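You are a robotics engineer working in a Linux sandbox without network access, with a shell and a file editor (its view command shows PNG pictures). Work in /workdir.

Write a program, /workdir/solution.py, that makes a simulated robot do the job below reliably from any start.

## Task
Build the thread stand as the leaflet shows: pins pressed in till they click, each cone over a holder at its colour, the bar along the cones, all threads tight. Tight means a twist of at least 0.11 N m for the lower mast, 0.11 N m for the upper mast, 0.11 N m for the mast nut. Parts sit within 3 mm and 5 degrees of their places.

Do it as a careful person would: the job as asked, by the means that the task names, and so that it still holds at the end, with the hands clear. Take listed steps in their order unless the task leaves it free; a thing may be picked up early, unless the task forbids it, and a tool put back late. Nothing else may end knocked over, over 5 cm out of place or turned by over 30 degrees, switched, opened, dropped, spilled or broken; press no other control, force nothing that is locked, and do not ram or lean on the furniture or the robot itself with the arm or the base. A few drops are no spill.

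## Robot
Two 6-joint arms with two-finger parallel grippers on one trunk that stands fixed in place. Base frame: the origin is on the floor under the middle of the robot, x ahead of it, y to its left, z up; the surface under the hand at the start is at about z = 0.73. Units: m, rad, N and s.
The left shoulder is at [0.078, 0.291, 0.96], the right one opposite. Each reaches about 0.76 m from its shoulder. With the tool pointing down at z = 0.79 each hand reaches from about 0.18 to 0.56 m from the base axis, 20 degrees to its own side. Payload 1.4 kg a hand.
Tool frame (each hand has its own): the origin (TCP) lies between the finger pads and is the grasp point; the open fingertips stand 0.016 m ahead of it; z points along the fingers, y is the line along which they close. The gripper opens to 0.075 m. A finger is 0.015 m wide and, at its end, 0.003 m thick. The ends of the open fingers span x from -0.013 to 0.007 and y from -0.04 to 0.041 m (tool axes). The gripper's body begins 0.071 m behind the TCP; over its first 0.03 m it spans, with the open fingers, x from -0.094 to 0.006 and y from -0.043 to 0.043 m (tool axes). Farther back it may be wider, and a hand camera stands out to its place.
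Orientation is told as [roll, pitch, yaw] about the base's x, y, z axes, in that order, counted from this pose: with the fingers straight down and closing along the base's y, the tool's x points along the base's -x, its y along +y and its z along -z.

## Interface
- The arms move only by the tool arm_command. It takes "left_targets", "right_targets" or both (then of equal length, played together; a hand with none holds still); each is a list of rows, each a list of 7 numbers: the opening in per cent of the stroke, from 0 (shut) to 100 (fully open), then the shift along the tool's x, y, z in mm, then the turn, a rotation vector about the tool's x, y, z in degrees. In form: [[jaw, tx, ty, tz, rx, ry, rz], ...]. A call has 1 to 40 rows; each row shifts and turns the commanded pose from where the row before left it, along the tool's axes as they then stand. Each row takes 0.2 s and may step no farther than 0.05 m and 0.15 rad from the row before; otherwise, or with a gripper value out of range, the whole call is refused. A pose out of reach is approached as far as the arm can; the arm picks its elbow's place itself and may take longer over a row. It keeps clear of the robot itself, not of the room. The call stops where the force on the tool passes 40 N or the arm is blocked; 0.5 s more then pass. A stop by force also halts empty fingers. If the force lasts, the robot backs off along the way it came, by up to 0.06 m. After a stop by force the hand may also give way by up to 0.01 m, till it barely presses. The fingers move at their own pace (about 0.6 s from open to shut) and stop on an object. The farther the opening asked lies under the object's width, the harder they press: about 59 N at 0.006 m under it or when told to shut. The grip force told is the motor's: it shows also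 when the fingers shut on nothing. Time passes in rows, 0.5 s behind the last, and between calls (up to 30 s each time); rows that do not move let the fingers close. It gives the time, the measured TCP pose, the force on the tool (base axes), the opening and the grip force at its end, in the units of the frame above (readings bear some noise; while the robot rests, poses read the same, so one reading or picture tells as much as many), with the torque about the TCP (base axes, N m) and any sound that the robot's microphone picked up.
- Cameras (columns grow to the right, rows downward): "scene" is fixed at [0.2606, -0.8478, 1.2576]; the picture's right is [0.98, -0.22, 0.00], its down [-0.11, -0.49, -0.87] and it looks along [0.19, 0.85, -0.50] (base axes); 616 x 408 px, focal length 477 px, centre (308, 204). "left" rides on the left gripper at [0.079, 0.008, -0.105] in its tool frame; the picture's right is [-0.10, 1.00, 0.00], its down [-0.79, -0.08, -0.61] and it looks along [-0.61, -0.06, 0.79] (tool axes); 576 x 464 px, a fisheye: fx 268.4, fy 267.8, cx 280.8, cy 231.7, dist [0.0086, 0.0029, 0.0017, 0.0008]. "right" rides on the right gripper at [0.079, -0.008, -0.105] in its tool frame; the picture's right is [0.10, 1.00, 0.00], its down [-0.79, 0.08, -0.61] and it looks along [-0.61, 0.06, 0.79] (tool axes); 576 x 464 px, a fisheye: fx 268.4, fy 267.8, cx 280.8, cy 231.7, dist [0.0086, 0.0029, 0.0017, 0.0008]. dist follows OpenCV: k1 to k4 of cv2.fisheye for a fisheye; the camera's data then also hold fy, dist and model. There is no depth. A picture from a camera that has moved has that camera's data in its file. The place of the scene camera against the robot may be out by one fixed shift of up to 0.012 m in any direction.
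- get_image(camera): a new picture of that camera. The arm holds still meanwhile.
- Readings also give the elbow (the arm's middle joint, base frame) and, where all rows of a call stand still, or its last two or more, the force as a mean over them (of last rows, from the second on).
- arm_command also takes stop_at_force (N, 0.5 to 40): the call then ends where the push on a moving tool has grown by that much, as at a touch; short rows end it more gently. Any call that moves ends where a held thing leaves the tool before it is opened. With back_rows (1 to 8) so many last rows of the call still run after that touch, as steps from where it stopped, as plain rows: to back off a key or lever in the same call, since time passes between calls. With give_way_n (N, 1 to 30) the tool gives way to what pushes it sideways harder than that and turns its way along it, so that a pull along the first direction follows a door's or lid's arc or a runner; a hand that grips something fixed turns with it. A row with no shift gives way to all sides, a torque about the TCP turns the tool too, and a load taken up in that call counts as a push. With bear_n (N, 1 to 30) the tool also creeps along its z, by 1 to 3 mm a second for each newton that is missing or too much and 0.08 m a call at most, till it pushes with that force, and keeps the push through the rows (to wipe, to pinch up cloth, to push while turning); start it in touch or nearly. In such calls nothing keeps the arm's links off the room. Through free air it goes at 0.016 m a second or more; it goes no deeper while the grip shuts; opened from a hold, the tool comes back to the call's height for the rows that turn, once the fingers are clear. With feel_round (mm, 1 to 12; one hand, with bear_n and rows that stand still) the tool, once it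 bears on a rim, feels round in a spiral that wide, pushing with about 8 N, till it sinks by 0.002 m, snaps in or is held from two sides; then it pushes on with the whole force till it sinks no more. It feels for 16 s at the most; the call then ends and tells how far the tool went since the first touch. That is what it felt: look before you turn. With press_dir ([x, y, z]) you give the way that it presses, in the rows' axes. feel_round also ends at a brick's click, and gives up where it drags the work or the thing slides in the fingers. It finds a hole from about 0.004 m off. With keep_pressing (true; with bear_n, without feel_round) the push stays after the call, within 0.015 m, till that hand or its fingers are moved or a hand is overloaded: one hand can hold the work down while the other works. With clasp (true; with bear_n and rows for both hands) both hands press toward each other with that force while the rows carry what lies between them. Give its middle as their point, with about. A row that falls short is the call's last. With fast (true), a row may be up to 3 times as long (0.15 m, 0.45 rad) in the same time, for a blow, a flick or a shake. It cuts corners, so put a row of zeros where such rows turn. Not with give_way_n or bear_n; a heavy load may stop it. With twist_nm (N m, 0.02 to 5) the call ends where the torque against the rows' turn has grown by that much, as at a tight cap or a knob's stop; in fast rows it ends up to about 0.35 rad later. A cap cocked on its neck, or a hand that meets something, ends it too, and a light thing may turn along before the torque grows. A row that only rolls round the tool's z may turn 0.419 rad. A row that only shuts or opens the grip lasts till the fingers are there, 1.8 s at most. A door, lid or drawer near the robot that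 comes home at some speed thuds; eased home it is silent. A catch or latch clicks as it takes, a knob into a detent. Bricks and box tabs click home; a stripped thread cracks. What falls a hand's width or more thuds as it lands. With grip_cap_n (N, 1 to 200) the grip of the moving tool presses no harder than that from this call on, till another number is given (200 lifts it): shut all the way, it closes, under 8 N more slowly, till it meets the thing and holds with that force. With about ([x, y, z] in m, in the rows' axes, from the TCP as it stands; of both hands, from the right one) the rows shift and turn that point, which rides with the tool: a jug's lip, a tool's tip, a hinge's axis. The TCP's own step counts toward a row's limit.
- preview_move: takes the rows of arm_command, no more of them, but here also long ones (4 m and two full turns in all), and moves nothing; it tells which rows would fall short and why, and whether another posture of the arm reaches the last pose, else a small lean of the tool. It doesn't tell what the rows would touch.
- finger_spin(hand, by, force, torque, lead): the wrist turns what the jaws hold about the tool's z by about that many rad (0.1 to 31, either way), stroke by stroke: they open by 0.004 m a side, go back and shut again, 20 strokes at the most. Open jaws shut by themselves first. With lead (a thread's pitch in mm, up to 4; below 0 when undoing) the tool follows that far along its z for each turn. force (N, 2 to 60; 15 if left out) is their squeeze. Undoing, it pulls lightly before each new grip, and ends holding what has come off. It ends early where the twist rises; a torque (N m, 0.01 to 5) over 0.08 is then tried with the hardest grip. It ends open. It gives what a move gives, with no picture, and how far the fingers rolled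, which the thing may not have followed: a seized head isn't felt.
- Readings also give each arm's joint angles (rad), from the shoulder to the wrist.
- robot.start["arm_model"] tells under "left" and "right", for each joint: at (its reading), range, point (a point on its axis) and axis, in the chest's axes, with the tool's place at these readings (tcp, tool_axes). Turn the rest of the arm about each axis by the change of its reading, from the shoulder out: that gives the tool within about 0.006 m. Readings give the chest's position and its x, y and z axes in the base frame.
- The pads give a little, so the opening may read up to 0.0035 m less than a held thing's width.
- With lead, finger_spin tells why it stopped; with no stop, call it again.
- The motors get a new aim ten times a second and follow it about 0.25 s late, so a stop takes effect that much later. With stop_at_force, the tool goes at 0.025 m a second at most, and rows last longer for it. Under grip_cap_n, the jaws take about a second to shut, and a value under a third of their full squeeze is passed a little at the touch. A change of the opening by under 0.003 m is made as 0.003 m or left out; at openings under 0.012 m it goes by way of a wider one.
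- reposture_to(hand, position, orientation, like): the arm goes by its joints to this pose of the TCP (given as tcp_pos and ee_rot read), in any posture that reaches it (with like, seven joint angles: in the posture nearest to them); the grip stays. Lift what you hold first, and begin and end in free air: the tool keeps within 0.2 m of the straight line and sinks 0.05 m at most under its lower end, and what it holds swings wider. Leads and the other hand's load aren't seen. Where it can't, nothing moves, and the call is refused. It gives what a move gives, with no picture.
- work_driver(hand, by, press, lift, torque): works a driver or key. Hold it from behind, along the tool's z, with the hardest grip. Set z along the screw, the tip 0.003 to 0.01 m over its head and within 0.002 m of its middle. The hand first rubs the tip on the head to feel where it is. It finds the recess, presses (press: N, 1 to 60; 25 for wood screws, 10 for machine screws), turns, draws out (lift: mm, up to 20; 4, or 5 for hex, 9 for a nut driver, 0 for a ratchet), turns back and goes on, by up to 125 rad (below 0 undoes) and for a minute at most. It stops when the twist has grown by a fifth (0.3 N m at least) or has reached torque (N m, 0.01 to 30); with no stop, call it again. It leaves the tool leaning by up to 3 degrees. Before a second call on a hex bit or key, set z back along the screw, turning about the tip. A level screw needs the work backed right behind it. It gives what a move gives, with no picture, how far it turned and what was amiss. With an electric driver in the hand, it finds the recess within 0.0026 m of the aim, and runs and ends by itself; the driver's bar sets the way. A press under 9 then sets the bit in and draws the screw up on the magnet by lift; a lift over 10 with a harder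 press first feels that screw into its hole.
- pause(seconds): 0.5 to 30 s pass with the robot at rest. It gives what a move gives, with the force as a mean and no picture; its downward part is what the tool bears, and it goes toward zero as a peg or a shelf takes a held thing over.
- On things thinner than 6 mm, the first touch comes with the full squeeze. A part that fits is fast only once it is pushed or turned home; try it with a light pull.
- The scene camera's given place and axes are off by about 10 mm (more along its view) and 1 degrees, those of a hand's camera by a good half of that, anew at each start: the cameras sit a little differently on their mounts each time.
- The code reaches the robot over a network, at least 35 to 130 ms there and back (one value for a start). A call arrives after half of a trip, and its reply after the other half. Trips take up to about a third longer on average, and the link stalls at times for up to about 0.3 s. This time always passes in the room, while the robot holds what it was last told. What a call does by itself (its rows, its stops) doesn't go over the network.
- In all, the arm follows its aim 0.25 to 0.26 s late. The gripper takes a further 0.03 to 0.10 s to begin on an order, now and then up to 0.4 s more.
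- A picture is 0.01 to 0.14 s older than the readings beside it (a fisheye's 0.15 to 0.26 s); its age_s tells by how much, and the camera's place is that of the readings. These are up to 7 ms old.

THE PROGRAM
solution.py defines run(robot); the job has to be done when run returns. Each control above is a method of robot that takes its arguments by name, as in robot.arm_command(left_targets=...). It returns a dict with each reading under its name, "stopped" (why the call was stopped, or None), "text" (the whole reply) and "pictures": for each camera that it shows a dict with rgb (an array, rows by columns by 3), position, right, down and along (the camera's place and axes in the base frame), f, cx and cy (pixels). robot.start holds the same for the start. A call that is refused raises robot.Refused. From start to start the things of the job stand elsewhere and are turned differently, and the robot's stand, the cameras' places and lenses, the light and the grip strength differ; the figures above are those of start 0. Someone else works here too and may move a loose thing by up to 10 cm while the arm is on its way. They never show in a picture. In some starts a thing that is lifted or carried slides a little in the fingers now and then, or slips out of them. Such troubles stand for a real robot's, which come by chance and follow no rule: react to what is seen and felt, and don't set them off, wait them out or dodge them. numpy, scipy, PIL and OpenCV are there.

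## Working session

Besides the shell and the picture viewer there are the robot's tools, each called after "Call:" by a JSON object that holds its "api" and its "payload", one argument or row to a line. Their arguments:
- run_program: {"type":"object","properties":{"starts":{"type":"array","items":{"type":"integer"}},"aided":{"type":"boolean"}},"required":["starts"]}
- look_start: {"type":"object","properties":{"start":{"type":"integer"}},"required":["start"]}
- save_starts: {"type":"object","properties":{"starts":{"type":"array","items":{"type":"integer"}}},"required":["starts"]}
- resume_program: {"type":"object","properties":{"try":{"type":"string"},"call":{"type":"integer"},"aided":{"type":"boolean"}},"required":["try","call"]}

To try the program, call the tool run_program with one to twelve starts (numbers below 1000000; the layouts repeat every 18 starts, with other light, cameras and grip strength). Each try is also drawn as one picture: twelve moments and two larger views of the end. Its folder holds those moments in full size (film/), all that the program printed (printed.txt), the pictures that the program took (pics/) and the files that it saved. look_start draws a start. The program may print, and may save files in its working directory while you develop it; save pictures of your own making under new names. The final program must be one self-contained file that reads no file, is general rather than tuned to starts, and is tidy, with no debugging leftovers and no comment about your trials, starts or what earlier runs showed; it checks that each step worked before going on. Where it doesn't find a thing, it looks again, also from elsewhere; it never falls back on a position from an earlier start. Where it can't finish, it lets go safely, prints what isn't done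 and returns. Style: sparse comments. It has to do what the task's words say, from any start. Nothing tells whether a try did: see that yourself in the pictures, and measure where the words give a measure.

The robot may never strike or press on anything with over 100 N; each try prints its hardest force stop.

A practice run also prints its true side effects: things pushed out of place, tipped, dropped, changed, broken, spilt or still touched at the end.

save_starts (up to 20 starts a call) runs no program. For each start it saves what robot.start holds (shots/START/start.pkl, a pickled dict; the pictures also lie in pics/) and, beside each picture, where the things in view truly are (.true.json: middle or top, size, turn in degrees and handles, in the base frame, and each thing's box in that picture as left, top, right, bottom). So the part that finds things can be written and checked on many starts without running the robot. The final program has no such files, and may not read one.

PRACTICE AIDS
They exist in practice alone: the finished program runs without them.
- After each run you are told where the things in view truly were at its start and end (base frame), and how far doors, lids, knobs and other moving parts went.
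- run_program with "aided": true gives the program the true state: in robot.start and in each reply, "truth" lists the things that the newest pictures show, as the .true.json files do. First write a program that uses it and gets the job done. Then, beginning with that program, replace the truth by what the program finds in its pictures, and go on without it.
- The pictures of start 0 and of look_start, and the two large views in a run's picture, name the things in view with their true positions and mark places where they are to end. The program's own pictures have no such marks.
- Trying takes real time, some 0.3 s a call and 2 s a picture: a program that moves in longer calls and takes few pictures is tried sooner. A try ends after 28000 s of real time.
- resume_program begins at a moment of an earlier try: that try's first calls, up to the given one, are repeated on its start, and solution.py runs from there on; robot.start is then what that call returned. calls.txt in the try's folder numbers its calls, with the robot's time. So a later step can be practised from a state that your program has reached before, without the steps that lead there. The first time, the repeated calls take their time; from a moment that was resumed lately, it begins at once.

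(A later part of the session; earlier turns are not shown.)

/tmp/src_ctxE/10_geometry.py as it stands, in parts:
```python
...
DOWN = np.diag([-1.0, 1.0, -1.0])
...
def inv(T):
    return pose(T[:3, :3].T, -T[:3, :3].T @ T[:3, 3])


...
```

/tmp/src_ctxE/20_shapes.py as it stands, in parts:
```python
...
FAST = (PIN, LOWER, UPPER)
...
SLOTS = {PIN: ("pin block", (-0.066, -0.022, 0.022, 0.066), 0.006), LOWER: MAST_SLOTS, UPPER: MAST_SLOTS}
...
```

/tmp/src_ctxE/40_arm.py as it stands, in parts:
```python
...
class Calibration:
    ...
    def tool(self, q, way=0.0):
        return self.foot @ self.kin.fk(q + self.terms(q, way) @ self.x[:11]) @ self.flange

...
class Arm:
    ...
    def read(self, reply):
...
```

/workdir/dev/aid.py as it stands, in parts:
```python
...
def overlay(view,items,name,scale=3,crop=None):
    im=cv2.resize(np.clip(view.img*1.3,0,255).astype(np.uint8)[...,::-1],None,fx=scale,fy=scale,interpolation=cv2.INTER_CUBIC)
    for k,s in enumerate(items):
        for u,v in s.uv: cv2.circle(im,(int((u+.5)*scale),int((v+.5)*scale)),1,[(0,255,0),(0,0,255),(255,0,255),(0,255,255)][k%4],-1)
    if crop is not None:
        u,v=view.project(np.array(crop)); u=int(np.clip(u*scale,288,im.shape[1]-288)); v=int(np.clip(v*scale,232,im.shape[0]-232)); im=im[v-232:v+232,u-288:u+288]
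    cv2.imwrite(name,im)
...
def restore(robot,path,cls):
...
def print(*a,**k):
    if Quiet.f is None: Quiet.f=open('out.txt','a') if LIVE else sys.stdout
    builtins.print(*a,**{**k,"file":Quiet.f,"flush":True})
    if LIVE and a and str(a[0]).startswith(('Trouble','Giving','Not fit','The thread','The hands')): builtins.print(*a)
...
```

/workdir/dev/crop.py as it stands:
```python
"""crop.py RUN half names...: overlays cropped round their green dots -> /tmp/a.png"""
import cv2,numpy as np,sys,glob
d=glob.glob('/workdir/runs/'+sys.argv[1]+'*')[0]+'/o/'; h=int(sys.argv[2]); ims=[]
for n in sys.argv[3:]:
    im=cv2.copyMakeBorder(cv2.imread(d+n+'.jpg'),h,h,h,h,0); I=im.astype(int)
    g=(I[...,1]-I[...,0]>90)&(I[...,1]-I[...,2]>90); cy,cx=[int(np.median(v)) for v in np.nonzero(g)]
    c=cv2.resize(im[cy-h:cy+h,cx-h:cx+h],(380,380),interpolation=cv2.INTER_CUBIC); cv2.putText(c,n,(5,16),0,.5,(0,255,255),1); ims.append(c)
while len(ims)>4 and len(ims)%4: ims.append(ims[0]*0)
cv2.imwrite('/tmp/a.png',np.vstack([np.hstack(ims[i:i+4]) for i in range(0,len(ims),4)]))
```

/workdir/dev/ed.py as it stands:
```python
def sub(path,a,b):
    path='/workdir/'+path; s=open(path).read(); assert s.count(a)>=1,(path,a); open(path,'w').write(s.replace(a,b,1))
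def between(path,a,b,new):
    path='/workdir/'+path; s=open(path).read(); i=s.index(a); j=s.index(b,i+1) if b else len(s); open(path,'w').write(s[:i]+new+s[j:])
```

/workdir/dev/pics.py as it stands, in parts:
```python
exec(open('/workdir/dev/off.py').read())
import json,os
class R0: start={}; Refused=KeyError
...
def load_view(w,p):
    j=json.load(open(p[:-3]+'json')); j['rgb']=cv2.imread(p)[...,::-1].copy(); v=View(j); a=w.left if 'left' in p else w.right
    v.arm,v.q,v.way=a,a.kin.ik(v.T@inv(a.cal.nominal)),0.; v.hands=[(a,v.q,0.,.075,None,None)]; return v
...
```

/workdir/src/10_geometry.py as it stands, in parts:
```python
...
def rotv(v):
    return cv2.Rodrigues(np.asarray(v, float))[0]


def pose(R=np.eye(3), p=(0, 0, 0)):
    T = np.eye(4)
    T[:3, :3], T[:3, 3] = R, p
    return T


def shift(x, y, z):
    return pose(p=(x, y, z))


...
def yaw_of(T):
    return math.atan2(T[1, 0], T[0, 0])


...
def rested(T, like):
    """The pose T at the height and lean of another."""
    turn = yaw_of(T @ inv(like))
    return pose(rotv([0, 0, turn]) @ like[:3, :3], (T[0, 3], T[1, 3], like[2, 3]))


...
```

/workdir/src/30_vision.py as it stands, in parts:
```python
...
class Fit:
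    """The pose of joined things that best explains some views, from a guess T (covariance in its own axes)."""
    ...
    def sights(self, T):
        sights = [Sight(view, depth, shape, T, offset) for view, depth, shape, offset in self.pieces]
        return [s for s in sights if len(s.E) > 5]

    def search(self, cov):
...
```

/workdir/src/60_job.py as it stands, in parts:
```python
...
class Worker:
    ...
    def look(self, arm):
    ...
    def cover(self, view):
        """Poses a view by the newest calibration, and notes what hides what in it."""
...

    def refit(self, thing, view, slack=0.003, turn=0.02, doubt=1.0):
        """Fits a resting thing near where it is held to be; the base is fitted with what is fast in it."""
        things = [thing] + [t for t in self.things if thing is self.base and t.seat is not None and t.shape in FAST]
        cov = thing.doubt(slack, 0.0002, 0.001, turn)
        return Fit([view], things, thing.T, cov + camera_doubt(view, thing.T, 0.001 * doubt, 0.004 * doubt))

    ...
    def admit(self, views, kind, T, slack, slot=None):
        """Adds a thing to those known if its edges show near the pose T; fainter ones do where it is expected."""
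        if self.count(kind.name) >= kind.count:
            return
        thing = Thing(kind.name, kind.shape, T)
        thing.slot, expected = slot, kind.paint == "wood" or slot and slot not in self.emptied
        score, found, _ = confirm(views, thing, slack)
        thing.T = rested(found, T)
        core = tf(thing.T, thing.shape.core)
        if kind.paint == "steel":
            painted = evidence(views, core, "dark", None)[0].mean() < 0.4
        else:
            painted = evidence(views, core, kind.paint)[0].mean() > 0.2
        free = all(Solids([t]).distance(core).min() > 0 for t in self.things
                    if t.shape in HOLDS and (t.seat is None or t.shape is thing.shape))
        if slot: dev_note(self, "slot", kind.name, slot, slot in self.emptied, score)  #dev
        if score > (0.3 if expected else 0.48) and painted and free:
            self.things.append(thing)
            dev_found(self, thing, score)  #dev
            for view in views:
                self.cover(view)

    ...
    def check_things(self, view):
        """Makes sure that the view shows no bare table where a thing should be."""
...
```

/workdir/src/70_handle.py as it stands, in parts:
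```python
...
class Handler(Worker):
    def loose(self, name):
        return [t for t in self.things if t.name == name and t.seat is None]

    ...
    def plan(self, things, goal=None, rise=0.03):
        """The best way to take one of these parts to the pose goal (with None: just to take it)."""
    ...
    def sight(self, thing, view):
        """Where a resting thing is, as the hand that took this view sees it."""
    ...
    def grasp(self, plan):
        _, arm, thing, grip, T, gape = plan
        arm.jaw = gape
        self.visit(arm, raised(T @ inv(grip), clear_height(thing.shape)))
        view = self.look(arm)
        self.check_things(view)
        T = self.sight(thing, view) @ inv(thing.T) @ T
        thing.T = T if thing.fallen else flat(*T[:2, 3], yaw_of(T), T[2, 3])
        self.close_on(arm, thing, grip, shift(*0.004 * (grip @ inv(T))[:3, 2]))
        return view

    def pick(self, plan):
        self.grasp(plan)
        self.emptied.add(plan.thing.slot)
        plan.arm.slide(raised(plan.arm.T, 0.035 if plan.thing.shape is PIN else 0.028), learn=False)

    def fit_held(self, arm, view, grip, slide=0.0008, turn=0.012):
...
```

View /tmp/a.png

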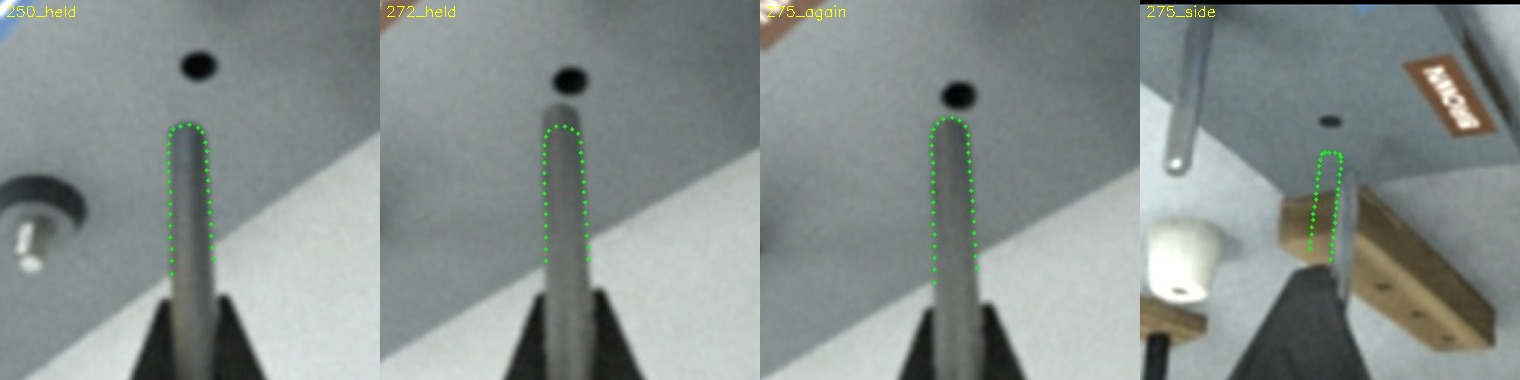

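```bash
cd /workdir; python3 - <<'EOF'
import glob,re,os
for d in sorted(glob.glob('runs/0[2-9]*')):
    f=d+'/out.txt' if os.path.exists(d+'/out.txt') else d+'/printed.txt'
    L=open(f).read().split('\n')
    for i,l in enumerate(L):
        m=re.search(r'held (-?[\d.]+) (-?[\d.]+) .*score ([\d.]+)',l)
        if m and (float(m.group(1))>3 or float(m.group(3))<.35) and not any('passed' in k for k in L[i-4:i]):
            print(d[5:]); 
            for k in L[i:i+7]:
                if re.search('held|side|again|peck',k): print('   ',re.sub(r' +',' ',k)[:170])
EOF
```

```text
031_start104
     #350 held 17.0 -14.7 lower mast [-0.42 -0.02 -0.82 -0. 0.13 -0. ] score 0.71 n 71 share 0.70 ([0.452, -0.074], 0.776, -25.0, 1)
     #353 side lower mast [ -2.19 0.3 -14.86 0.04 0.27 0.09] score 0.96 n 61 share 0.54 ([0.452, -0.074], 0.776, -25.0, 1)
     #353 again lower mast [ 0.02 -0.06 -14.63 0. 0.08 -0. ] score 0.86 n 80 share 0.79 ([0.452, -0.074], 0.776, -25.0, 1)
     #359 peck 0 [0. 0.] [-0.45 -0.39] -6.88 1.20
031_start104
     #427 held 7.3 -16.9 upper mast [-0.54 0.3 -1.06 0.02 0.15 0. ] score 0.67 n 62 share 0.64 ([0.46, -0.069], 0.877, -8.0, 1)
     #430 side upper mast [ 4.16 0.09 -14.34 0.03 -1.8 -0.08] score 0.71 n 61 share 0.55 ([0.459, -0.069], 0.877, -8.0, 1)
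     #430 again upper mast [ 2.74 0.15 -16.69 -0.02 -1.69 0. ] score 0.64 n 81 share 0.82 ([0.459, -0.069], 0.877, -8.0, 1)
     #439 peck 0 [0. 0.] [1.08 1.14] -2.40 5.20
     #444 peck 1 [-1. -0.5] [-3.66 0.34] -5.43 1.90
033_start104
     #143 held 28.6 -5.9 thread guide bar [-0.04 0.97 -3.19 0.03 1.21 0.22] score 0.53 n 111 share 0.69 ([0.62, 0.236], 0.745, -59.0, 3)
     #146 side thread guide bar [-1.05 -0.98 -6.51 -0.09 2.96 0. ] score 0.89 n 176 share 0.84 ([0.621, 0.236], 0.745, -59.0, 3)
     #146 again thread guide bar [-0.75 -0.04 -6.25 0.02 2.59 -0.23] score 0.85 n 116 share 0.72 ([0.621, 0.236], 0.745, -59.0, 3)
033_start104
     #294 held 5.6 -6.7 spool pin [-0.27 -0.17 -0.22 -0.01 0.06 -0. ] score 0.77 n 30 share 0.43 ([0.444, 0.069], 0.777, -60.0, 5)
     #297 side spool pin [-6.79 0.16 0.11 0.01 3.67 0.17] score 0.68 n 32 share 0.46 ([0.443, 0.069], 0.777, -60.0, 5)
     #297 again spool pin [-4.69 -0.05 -1.19 -0. 3.64 0. ] score 0.90 n 32 share 0.46 ([0.443, 0.069], 0.777, -60.0, 5)
     #305 peck 0 [0. 0.] [-0.04 -0.09] -3.08 2.50
033_start5
     #111 held 5.4 -28.1 mast nut [ 0.23 0.03 0.83 0. -0.05 0. ] score 0.26 n 17 share 0.31 
     #114 side mast nut [-0.55 0.27 0.98 0.02 5.99 -0.07] score 0.74 n 24 share 0.43 
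     #114 again mast nut [-1.47 0.07 1.72 0. 5.99 0. ] score 0.32 n 20 share 0.36 
     #119 aside cone holder 1.76 1 (array([ 0.53, -0.3 , 0.73]), 0.0, 'right')
036_start115
     #668 held 4.9 3.3 mast nut [ 0.5 0.06 1.99 0. -0.12 -0. ] score 0.29 n 29 share 0.53 ([0.448, 0.028], 0.997, -70.0, 0)
     #671 side mast nut [ 2.33 0.37 1.8 0.04 -0.21 -0.12] score 0.87 n 21 share 0.38 ([0.448, 0.028], 0.997, -70.0, 0)
     #671 again mast nut [ 1.05 0.07 3.31 -0.01 -0.21 -0. ] score 0.64 n 27 share 0.49 ([0.448, 0.028], 0.997, -70.0, 0)
     #679 peck 0 [0. 0.] [-1.9 0.66] -5.57 1.90
036_start125
     #129 held 2.0 2.6 mast nut [ 0.13 -0.02 0.43 0. -0.09 0. ] score 0.21 n 30 share 0.55 
     #142 held -5.7 0.9 thread guide bar [-0.62 -0.17 0.98 -0.01 -0.25 -0.09] score 0.78 n 120 share 0.75 ([0.311, 0.004], 0.754, -89.0, 1)
037_start127
     #633 held 1.1 2.7 mast nut [ 0.01 -0.03 0.16 -0. 0.01 -0. ] score 0.24 n 30 share 0.55 ([0.454, -0.077], 0.996, -105.0, 1)
     #636 side mast nut [ 1.26 -0.46 3.5 -0.08 -0.19 0.06] score 0.97 n 8 share 0.14 ([0.454, -0.077], 0.996, -105.0, 1)
     #636 again mast nut [ 0.38 -0.14 2.91 -0. -0.12 -0. ] score 0.47 n 28 share 0.51 ([0.454, -0.077], 0.996, -105.0, 1)
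     #644 peck 0 [0. 0.] [ 0.57 -0.01] -2.59 4.20
     #650 peck 1 [-1.5 0. ] [-1.47 0.17] -3.30 4.60
037_start128
     #582 held 11.1 0.0 brown thread cone [ 0.71 -0.09 0.15 -0.04 -0.26 -0. ] score 0.55 n 118 share 0.81 ([0.43, -0.233], 0.835, -13.0, 1)
     #585 side brown thread cone [ 2.31 -0.84 0.8 -0.06 0.05 0.13] score 0.72 n 113 share 0.61 ([0.429, -0.233], 0.835, -13.0, 1)
     #585 again brown thread cone [-1.34 -0.67 0.03 -0.16 0.35 -0. ] score 0.67 n 119 share 0.82 ([0.429, -0.233], 0.835, -13.0, 1)
     #589 peck 0 [0. 0.] [-0.2 0.32] -6.69 1.30
037_start130
     #624 held 4.9 0.0 black thread cone [-0.18 -0.68 0.94 -0.16 0.09 0. ] score 0.51 n 118 share 0.81 ([0.576, 0.039], 0.751, -80.0, 1)
037_start131
     #87 held -3.1 0.2 cone holder [ 0.13 -0.06 0.33 -0.01 0.03 0. ] score 0.30 n 40 share 0.71 ([0.469, -0.351], 0.755, -111.0, 1)
     #92 aside cone holder 1.55 1 (array([ 0.53, -0.3 , 0.73]), 0.0, 'right')
     #101 held -2.2 3.3 cone holder [ 0.81 -0.19 3.15 0.02 -0.19 -0. ] score 0.38 n 68 share 0.78 ([0.526, -0.299], 0.765, -113.0, 1)
048_start157
     #73 held -3.0 0.6 mast nut [ 0.36 0.03 0.79 0. -0.07 -0. ] score 0.33 n 28 share 0.51 
     #88 held -2.8 0.5 thread guide bar [-0.72 0.09 0.56 0. -0.22 0.12] score 0.90 n 70 share 0.64 ([0.298, -0.136], 0.751, -79.0, 1)
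048_start158
     #272 held 8.5 -7.5 spool pin [-0.12 -0.16 0.12 -0.01 0.05 0. ] score 0.66 n 33 share 0.47 ([0.451, 0.065], 0.772, -10.0, 0)
     #275 side spool pin [-1.29 -0.03 -8.05 -0. 0.63 0.03] score 0.34 n 35 share 0.50 ([0.451, 0.065], 0.772, -10.0, 0)
     #275 again spool pin [-0.66 -0.18 -7.14 -0.02 0.58 0. ] score 0.84 n 37 share 0.53 ([0.451, 0.065], 0.772, -10.0, 0)
     #281 peck 0 [0. 0.] [-2.35 -0.18] -7.08 2.30
048_start158
     #289 held 4.6 -28.2 spool pin [-0.11 -0.03 -0.07 0.01 0.03 0. ] score 0.59 n 35 share 0.50 ([0.447, 0.069], 0.771, -8.0, 20)
     #292 side spool pin [-23.73 0.26 6.29 0.04 22.87 0.02] score 0.36 n 34 share 0.49 ([0.448, 0.069], 0.771, -8.0, 20)
     #292 again spool pin [-24.27 0.14 4.73 0.02 22.9 0. ] score 0.65 n 37 share 0.56 ([0.448, 0.069], 0.771, -8.0, 20)
     #299 peck 1 [0.5 0. ] [-1.95 0.32] -3.91 0.60
048_start161
     #129 held 1.7 2.5 mast nut [ 0.39 0.02 1.07 -0. -0.06 0. ] score 0.18 n 28 share 0.51 
     #132 side mast nut [ 1.32 0.34 3.5 -0.04 0.19 0.07] score 0.68 n 18 share 0.33 
     #132 again mast nut [ 0.37 -0.14 3.07 -0.01 0.27 -0. ] score 0.43 n 26 share 0.47 
     #145 held -3.0 1.2 thread guide bar [ 0.14 -0.28 1.21 -0.05 -0.41 -0.07] score 0.72 n 83 share 0.51 ([0.314, 0.003], 0.756, -89.0, 1)
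```

```bash
cd /workdir; cat dev/lagp.py; python3 dev/lagp.py 048_start158 222 272 | cut -c1-170; python3 dev/crop.py 048_start158 130 221_sight 244_sight 266_sight
```

```text
import pickle,sys,numpy as np
np.set_printoptions(precision=1,suppress=True,linewidth=200)
f=open(f'/workdir/runs/{sys.argv[1]}/lag.pk','rb'); a,b=int(sys.argv[2]),int(sys.argv[3])
while True:
    try: d=pickle.load(f)
    except EOFError: break
    if a<=d['n']<=b: print(d['n'],d['by'][:8],d['rows'],int(d['ran']),d['p']*1e3,'q6 %.2f'%d['q'][5],'err',(d['goal']-d['q'])*1e3,'F',d['F'], *(['lag',d['lag'].ravel()*1e3] if len(sys.argv)>4 else []))
222 slide 8 1 [494.5 285.1 796.7] q6 0.01 err [-2.4  4.4  0.6 -7.4 -5.2 -0.4] F [ 0.6 -0.3  2.7]
223 settle 3 1 [495.2 284.7 792.2] q6 0.01 err [ 2.5  1.7 -0.9  0.9  2.3  0.4] F [-0.5 -1.   2.7]
225 slide 6 1 [493.8 284.9 823.1] q6 0.01 err [  0.7 -10.    0.7  -2.   -2.1  -2.7] F [-1.  -0.1 -3.8]
226 go 29 1 [ 473.9 -154.2  831.8] q6 0.00 err [ 3.7 -3.8  2.7  2.3  3.8  3.9] F [-5.4  6.5 -0.8]
228 slide 4 1 [ 469.2 -156.   813.3] q6 0.01 err [-1.3 -0.  -0.8  1.7 -1.9  0.9] F [ 0.4 -0.4  2.3]
229 slide 3 1 [ 467.4 -154.9  807.2] q6 0.01 err [  3.1   4.8 -10.2   1.2   3.7   2.7] F [-0.3  0.6  2.4]
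230 settle 1 1 [ 470.1 -156.2  808.4] q6 0.01 err [-0.8 -0.3 -1.8  8.5 -2.2 -1.3] F [-2.3  1.5  0.6]
231 settle 1 1 [ 469.4 -156.   807.9] q6 0.01 err [-0.6 -0.2 -0.1  3.1  1.  -2.6] F [0.4 0.3 0.9]
232 settle 1 1 [ 469.4 -155.7  808.1] q6 0.00 err [-0.6  1.3 -1.6  0.3  0.5  3.3] F [ 5.3 -5.  -0.4]
233 settle 1 1 [ 469.4 -155.5  808. ] q6 0.01 err [-2.  -0.9  2.4 -3.5 -1.3  1.3] F [ 0.7 -0.2  0.2]
234 slide 3 1 [ 469.6 -156.2  802.3] q6 0.01 err [-0.5  1.4 -5.7  9.2 -1.4 -0.8] F [-7.   6.8  1.2]
240 back_off 10 1 [ 468.1 -154.8  837.5] q6 0.01 err [ -0.8 -21.7  11.5 -14.9  -0.4  -0.9] F [-0.1  0.3 -3.1]
243 go 19 1 [503.5 241.  850.5] q6 0.00 err [-1.6  7.4 -4.3 12.5 -5.   2.7] F [ 9.1 -1.2  0.1]
245 slide 8 1 [499.6 240.3 796.7] q6 0.01 err [ -1.4   7.  -10.7  14.4   1.1  -6.3] F [-0.2  1.   0.7]
246 settle 3 1 [499.7 240.9 792.7] q6 0.01 err [-2.9  1.4  1.2 -0.2 -3.6 -7.7] F [-1.1  0.8  1.4]
248 slide 6 1 [496.7 240.2 823.5] q6 0.01 err [ -0.7  -2.3 -14.7   9.9   1.8  -0.8] F [ 4.1 -1.  -3.7]
249 go 24 1 [463.6 -28.6 831. ] q6 0.00 err [-1.4  0.3 -9.1  8.5 10.4  0.9] F [-5.7  4.9 -1.4]
251 slide 4 1 [463.3 -27.6 815. ] q6 0.00 err [ 2.3 -1.3  3.8 -7.5  8.4  0.9] F [-0.6  0.1  2.3]
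252 slide 3 1 [464.3 -27.4 809.1] q6 0.00 err [-2.8  0.5 -1.9  1.4  4.7  1.8] F [ 1.1 -0.6  1.8]
253 settle 1 1 [465.2 -26.  809.2] q6 0.00 err [-2.8  1.  -1.4  0.4 -2.6 -0.7] F [-2.8  2.6 -1.7]
254 settle 1 1 [464.2 -25.7 809.3] q6 0.01 err [-0.7 -0.4  2.  -6.6 -1.5 -0.2] F [-4.2  3.3 -1.8]
255 settle 1 1 [465.4 -27.  809.8] q6 0.01 err [-0.2  1.8 -3.   4.7  0.5 -1.1] F [-0.7  1.2  0.6]
256 settle 1 1 [465.6 -27.  807.1] q6 0.00 err [ 1.1 -4.4  3.3  0.9  1.3  2. ] F [-6.6  5.5 -0.3]
257 slide 2 1 [466.3 -28.4 806.4] q6 0.01 err [-0.   2.2  4.7  1.  -1.7 -2.2] F [ 0.5 -1.2  1. ]
263 back_off 10 1 [467.2 -28.9 849.7] q6 0.01 err [-2.  -1.2 -2.7  6.9 -0.7 -1.9] F [-0.8  0.8 -2.3]
265 go 12 1 [508.3 197.1 852.4] q6 0.01 err [-0.8  2.7 12.2 -3.9 -6.2 -5.4] F [ 0.5 -1.1  1.9]
267 slide 8 1 [507.6 195.9 797.1] q6 0.01 err [-1.8 -1.1  4.7  0.6  3.7 -0.2] F [1.  0.4 1.8]
268 settle 1 1 [506.2 196.5 793.4] q6 0.01 err [ 0.1  3.7 -2.9  2.7 -1.9  2.7] F [0.6 0.6 2. ]
270 slide 6 1 [504.  196.6 824.4] q6 0.01 err [ -1.6  -3.7 -10.1   6.7  -0.5  -1.7] F [ 0.2  0.1 -2.1]
271 go 11 1 [458.6  53.9 829.9] q6 -0.00 err [ -1.4   0.7 -14.2   6.1   4.1   3.9] F [-1.2  2.8  0.5]
```

View /tmp/a.png

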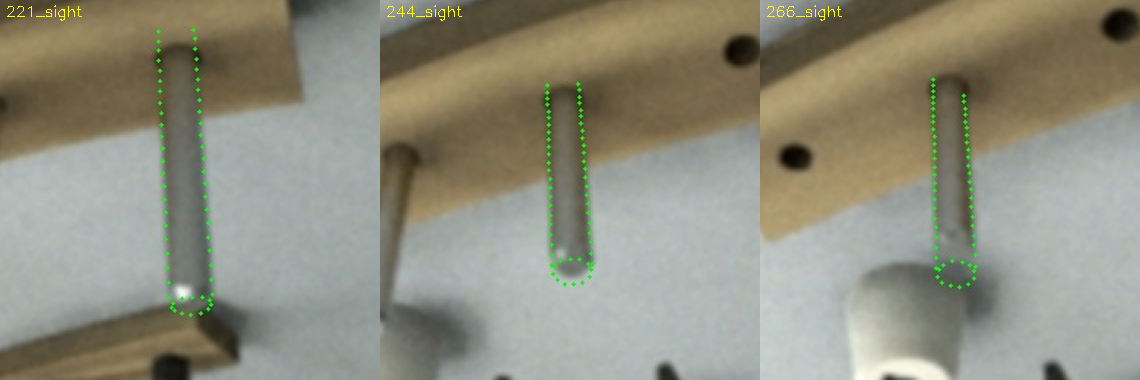

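```bash
cd /workdir; cat >> dev/pics.py <<'EOF'
def pic_of(d,call):
    """the picture taken by this call of the run"""
    n=sum(' get_image ' in l and int(l[1:].split()[0])<=call for l in open(d+'/log.txt') if l[0]=='#')
    files=[p for p in sorted(glob.glob(d+'/pics/*.png'),key=lambda p:int(os.path.basename(p).split('_')[0])) if not os.path.basename(p).startswith('000')]
    return files[n-1]
def state_at(d,call):
    import re
    cks=[(int(m.group(2)),m.group(1)) for m in re.finditer(r'checkpoint (\S+) call (\d+)',open(d+'/out.txt').read()) if int(m.group(2))<=call]
    return restore(R0,f'{d}/{max(cks)[1]}.ck',Builder)
EOF
cat > /tmp/p4.py <<'EOF'
import sys,re; sys.path.insert(0,'/workdir/dev')
from ed import *
sub('src/70_handle.py','''        view = self.look(arm)
        self.check_things(view)
        T = self.sight''','''        view = self.look(arm)
        self.check_things(view)
        T = self.sight''')
between('src/60_job.py','''    def refit(self, thing''','''        cov = thing.doubt''','''    def joined(self, thing):
        """A thing and what moves with it: the base's fast parts, or the rack that a part stands in and its other parts."""
        if thing is self.base:
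            return [thing] + [t for t in self.things if t.seat is not None and t.shape in FAST]
        return [thing] + [t for t in self.things if thing.slot and t is not thing and thing.slot[0] in (t.name, t.slot and t.slot[0])]

    def refit(self, thing, view, slack=0.003, turn=0.02, doubt=1.0):
        """Fits a resting thing near where it is held to be."""
''')
sub('src/60_job.py','return Fit([view], things, thing.T,','return Fit([view], self.joined(thing), thing.T,')
sub('src/60_job.py','        thing.T = rested(found, T)\n','        thing.T = T if slot else rested(found, T)\n')
sub('src/70_handle.py','''        T = self.sight(thing, view) @ inv(thing.T) @ T
        thing.T = T if''','''        move = self.sight(thing, view) @ inv(thing.T)
        for other in self.joined(thing)[1:]:
            other.T = rested(move @ other.T, other.T)
        T = move @ T
        thing.T = T if''')
sub('src/70_handle.py','''        self.emptied.add(plan.thing.slot)
''','''        self.emptied.add(plan.thing.slot)
        plan.thing.slot = None
''')
EOF
python3 /tmp/p4.py; grep -n "def rested" -A8 src/*.py
cat > dev/t43.py <<'EOF'
"""racked parts: single fit against group fit"""
import os,re; os.environ['OMP_NUM_THREADS']=os.environ['OPENBLAS_NUM_THREADS']='1'
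exec(open('/workdir/dev/pics.py').read()); cv2.setNumThreads(1)
os.makedirs('/workdir/runs/tmp/o',exist_ok=True)
for d in sorted(sum((glob.glob('/workdir/runs/'+a+'*') for a in sys.argv[1:]),[])):
    L=open(d+'/out.txt').read().split('\n')
    for i,l in enumerate(L):
        m=re.search(r'#(\d+) sight (spool pin|lower mast|upper mast) .*\(\[(.*?), (.*?)\], (0.736|0.746)',l)
        if not m or 'plan' not in L[i-1]: continue
        call=int(m.group(1)); w=state_at(d,call)
        if not w.loose(m.group(2)): continue
        v=load_view(w,pic_of(d,call)); w.cover(v); tcp=v.arm.cal.tool(v.q)[:3,3]
        t=min(w.loose(m.group(2)),key=lambda t:norm((t.p-tcp)[:2])); slot=t.slot
        if not slot: continue
        t.slot=None; one=w.refit(t,v); t.slot=slot
        rack=[r for r in w.things if r.name==slot[0]][0]
        for x in w.things:
            if x.slot and x.slot[0]==slot[0] and x.seat is None: x.T=rack.T@shift(x.slot[1],0,SLOTS[x.shape][2])
            elif x.seat is not None: x.slot=None
        w.cover(v); grp=w.refit(t,v); R=rotv([0,0,yaw_of(v.arm.cal.tool(v.q)@pose(DOWN))])
        tr=np.array([float(m.group(3)),float(m.group(4))])
        builtins.print(d[-3:],call,v.arm.name[0],t.name[:5],'%.2f %.2f'%(one.score,grp.score),'group-single',(grp.T-one.T)[:3,3]@R*1e3,'single-truth',(one.T[:2,3]-tr)*1e3,'group-truth',(grp.T[:2,3]-tr)*1e3)
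        overlay(v,grp.sights(grp.T)[:1]+grp.sights(grp.T)[1:],f'/workdir/runs/tmp/o/{d[-3:]}_{call}.jpg',2)
EOF
python3 dev/t43.py 048
```

```text
src/10_geometry.py:107:def rested(T, like):
src/10_geometry.py-108-    """The pose T at the height and lean of another."""
src/10_geometry.py-109-    turn = yaw_of(T @ inv(like))
src/10_geometry.py-110-    return pose(rotv([0, 0, turn]) @ like[:3, :3], (T[0, 3], T[1, 3], like[2, 3]))
src/10_geometry.py-111-
src/10_geometry.py-112-
src/10_geometry.py-113-def tool_pose(p, heading, tilt):
src/10_geometry.py-114-    """The fingers point down, lean by tilt towards heading, and close level."""
src/10_geometry.py-115-    return pose(rotv([0, 0, heading]) @ rotv([0, -tilt, 0]) @ DOWN, p)
156 107 l spool 0.66 0.64 group-single [-2.29  0.33  0.22] single-truth [0.18 2.49] group-truth [-2.13  2.39]
156 148 l spool 0.74 0.66 group-single [-0.35  0.21  0.58] single-truth [-1.45  3.18] group-truth [-1.81  3.37]
156 173 l spool 0.69 0.70 group-single [-0.05  0.22  0.41] single-truth [-2.22  3.48] group-truth [-2.34  3.67]
156 203 l spool 0.71 0.77 group-single [-0.49  0.02  0.41] single-truth [-0.57  3.38] group-truth [-1.01  3.17]
156 223 l lower 0.80 0.72 group-single [ 0.52 -0.07  0.18] single-truth [-1.79  3.23] group-truth [-1.26  3.22]
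156 282 l upper 0.73 0.69 group-single [ 0.43 -0.03 -0.28] single-truth [-1.98  3.45] group-truth [-1.56  3.41]
157 154 r spool 0.64 0.59 group-single [-0.74 -0.07 -0.81] single-truth [-7.96 -3.98] group-truth [-8.4  -4.57]
157 180 l spool 0.62 0.67 group-single [ 0.39 -0.16  0.12] single-truth [-5.   -6.31] group-truth [-4.62 -6.49]
157 200 l spool 0.72 0.71 group-single [ 0.8  -0.12 -0.14] single-truth [-5.05 -5.02] group-truth [-4.28 -5.28]
157 220 l spool 0.77 0.69 group-single [ 0.86  0.04 -0.42] single-truth [-5.77 -4.51] group-truth [-4.93 -4.69]
157 253 l lower 0.81 0.73 group-single [ 0.1  -0.02  0.58] single-truth [-2.73 -7.73] group-truth [-2.63 -7.76]
157 319 l upper 0.70 0.59 group-single [ 0.24 -0.02 -0.2 ] single-truth [-5.82 -7.84] group-truth [-5.59 -7.91]
158 196 r spool 0.65 0.67 group-single [-2.3  -0.14 -1.61] single-truth [ 1.48 -9.92] group-truth [ -0.05 -11.65]
158 221 l spool 0.63 0.61 group-single [-2.57  0.28  0.22] single-truth [ 7.69 -8.97] group-truth [ 5.12 -8.62]
158 244 l spool 0.63 0.60 group-single [-2.34  0.07  0.35] single-truth [ 7.64 -8.25] group-truth [ 5.33 -7.88]
158 266 l spool 0.68 0.58 group-single [-6.4   0.46 -0.73] single-truth [10.97 -9.6 ] group-truth [ 4.82 -7.77]
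158 385 l lower 0.77 0.66 group-single [ 3.92 -0.31 -0.26] single-truth [  1.24 -13.53] group-truth [  5.13 -14.1 ]
158 452 l upper 0.01 0.01 group-single [ 3.01 -0.83 -0.15] single-truth [ 8.1  34.23] group-truth [10.91 32.87]
158 473 l upper 0.00 0.01 group-single [ 3.49 -0.07 -0.01] single-truth [ 7.99 34.52] group-truth [11.38 33.69]
160 184 l spool 0.68 0.59 group-single [-1.72  0.22 -0.03] single-truth [ 2.6  -7.72] group-truth [ 0.86 -7.72]
160 204 l spool 0.69 0.61 group-single [-0.36  0.06  0.72] single-truth [ 3.31 -5.52] group-truth [ 2.94 -5.54]
160 226 l spool 0.67 0.65 group-single [-0.01 -0.04  0.28] single-truth [ 3.59 -5.91] group-truth [ 3.6  -5.95]
160 257 l spool 0.70 0.72 group-single [-0.1   0.01  0.12] single-truth [ 5.91 -7.19] group-truth [ 5.81 -7.22]
160 307 l lower 0.79 0.71 group-single [0.1  0.01 0.36] single-truth [ 4.15 -9.2 ] group-truth [ 4.25 -9.17]
160 373 l upper 0.61 0.52 group-single [-0.31 -0.03  0.13] single-truth [ 1.72 -9.46] group-truth [ 1.42 -9.51]
161 233 r spool 0.52 0.60 group-single [-0.65 -0.3  -0.61] single-truth [ 7.22 -6.4 ] group-truth [ 7.01 -7.09]
161 252 l spool 0.63 0.61 group-single [ 0.39  0.03 -0.  ] single-truth [13.62 -7.03] group-truth [14.01 -7.02]
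161 270 l spool 0.64 0.61 group-single [ 0.89 -0.14 -0.32] single-truth [12.39 -5.67] group-truth [13.24 -5.94]
161 292 l spool 0.69 0.58 group-single [ 0.85 -0.07 -0.27] single-truth [10.76 -6.41] group-truth [11.56 -6.68]
161 320 l lower 0.82 0.70 group-single [-0.61  0.01  0.73] single-truth [ 14.69 -13.08] group-truth [ 14.11 -12.88]
161 380 l upper 0.51 0.50 group-single [-0.43 -0.1  -0.05] single-truth [12.69 -9.46] group-truth [12.26 -9.49]
163 185 l spool 0.70 0.62 group-single [ 0.79 -0.07  0.58] single-truth [2.66 1.14] group-truth [3.45 1.  ]
163 217 l spool 0.69 0.59 group-single [-0.71  0.09  0.75] single-truth [5.16 2.59] group-truth [4.48 2.82]
163 239 l spool 0.73 0.60 group-single [-0.42  0.17  0.65] single-truth [4.63 1.65] group-truth [4.27 1.93]
163 257 l spool 0.65 0.65 group-single [ 0.19 -0.06 -0.09] single-truth [5.39 2.96] group-truth [5.59 2.91]
163 282 l lower 0.79 0.69 group-single [-0.19 -0.03  1.02] single-truth [3.49 2.87] group-truth [3.3  2.86]
163 352 l upper 0.64 0.62 group-single [-0.07  0.01  0.01] single-truth [ 3.53 -0.14] group-truth [ 3.46 -0.12]
```

```bash
cd /workdir && wc -l src/*.py && ls runs | tail -20
```

```text
   171 src/10_geometry.py
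   274 src/20_shapes.py
   224 src/30_vision.py
   180 src/35_finding.py
   306 src/40_arm.py
    95 src/50_plan.py
   371 src/60_job.py
   331 src/70_handle.py
   203 src/72_fallen.py
   140 src/75_haul.py
   385 src/80_build.py
  2680 total
040_start134
041_start127
042_start127
043_start127
044_start152
044_start153
044_start154
044_start155
045_start152
046_start152
047_start152
048_start156
048_start157
048_start158
048_start159
048_start160
048_start161
048_start162
048_start163
tmp
```

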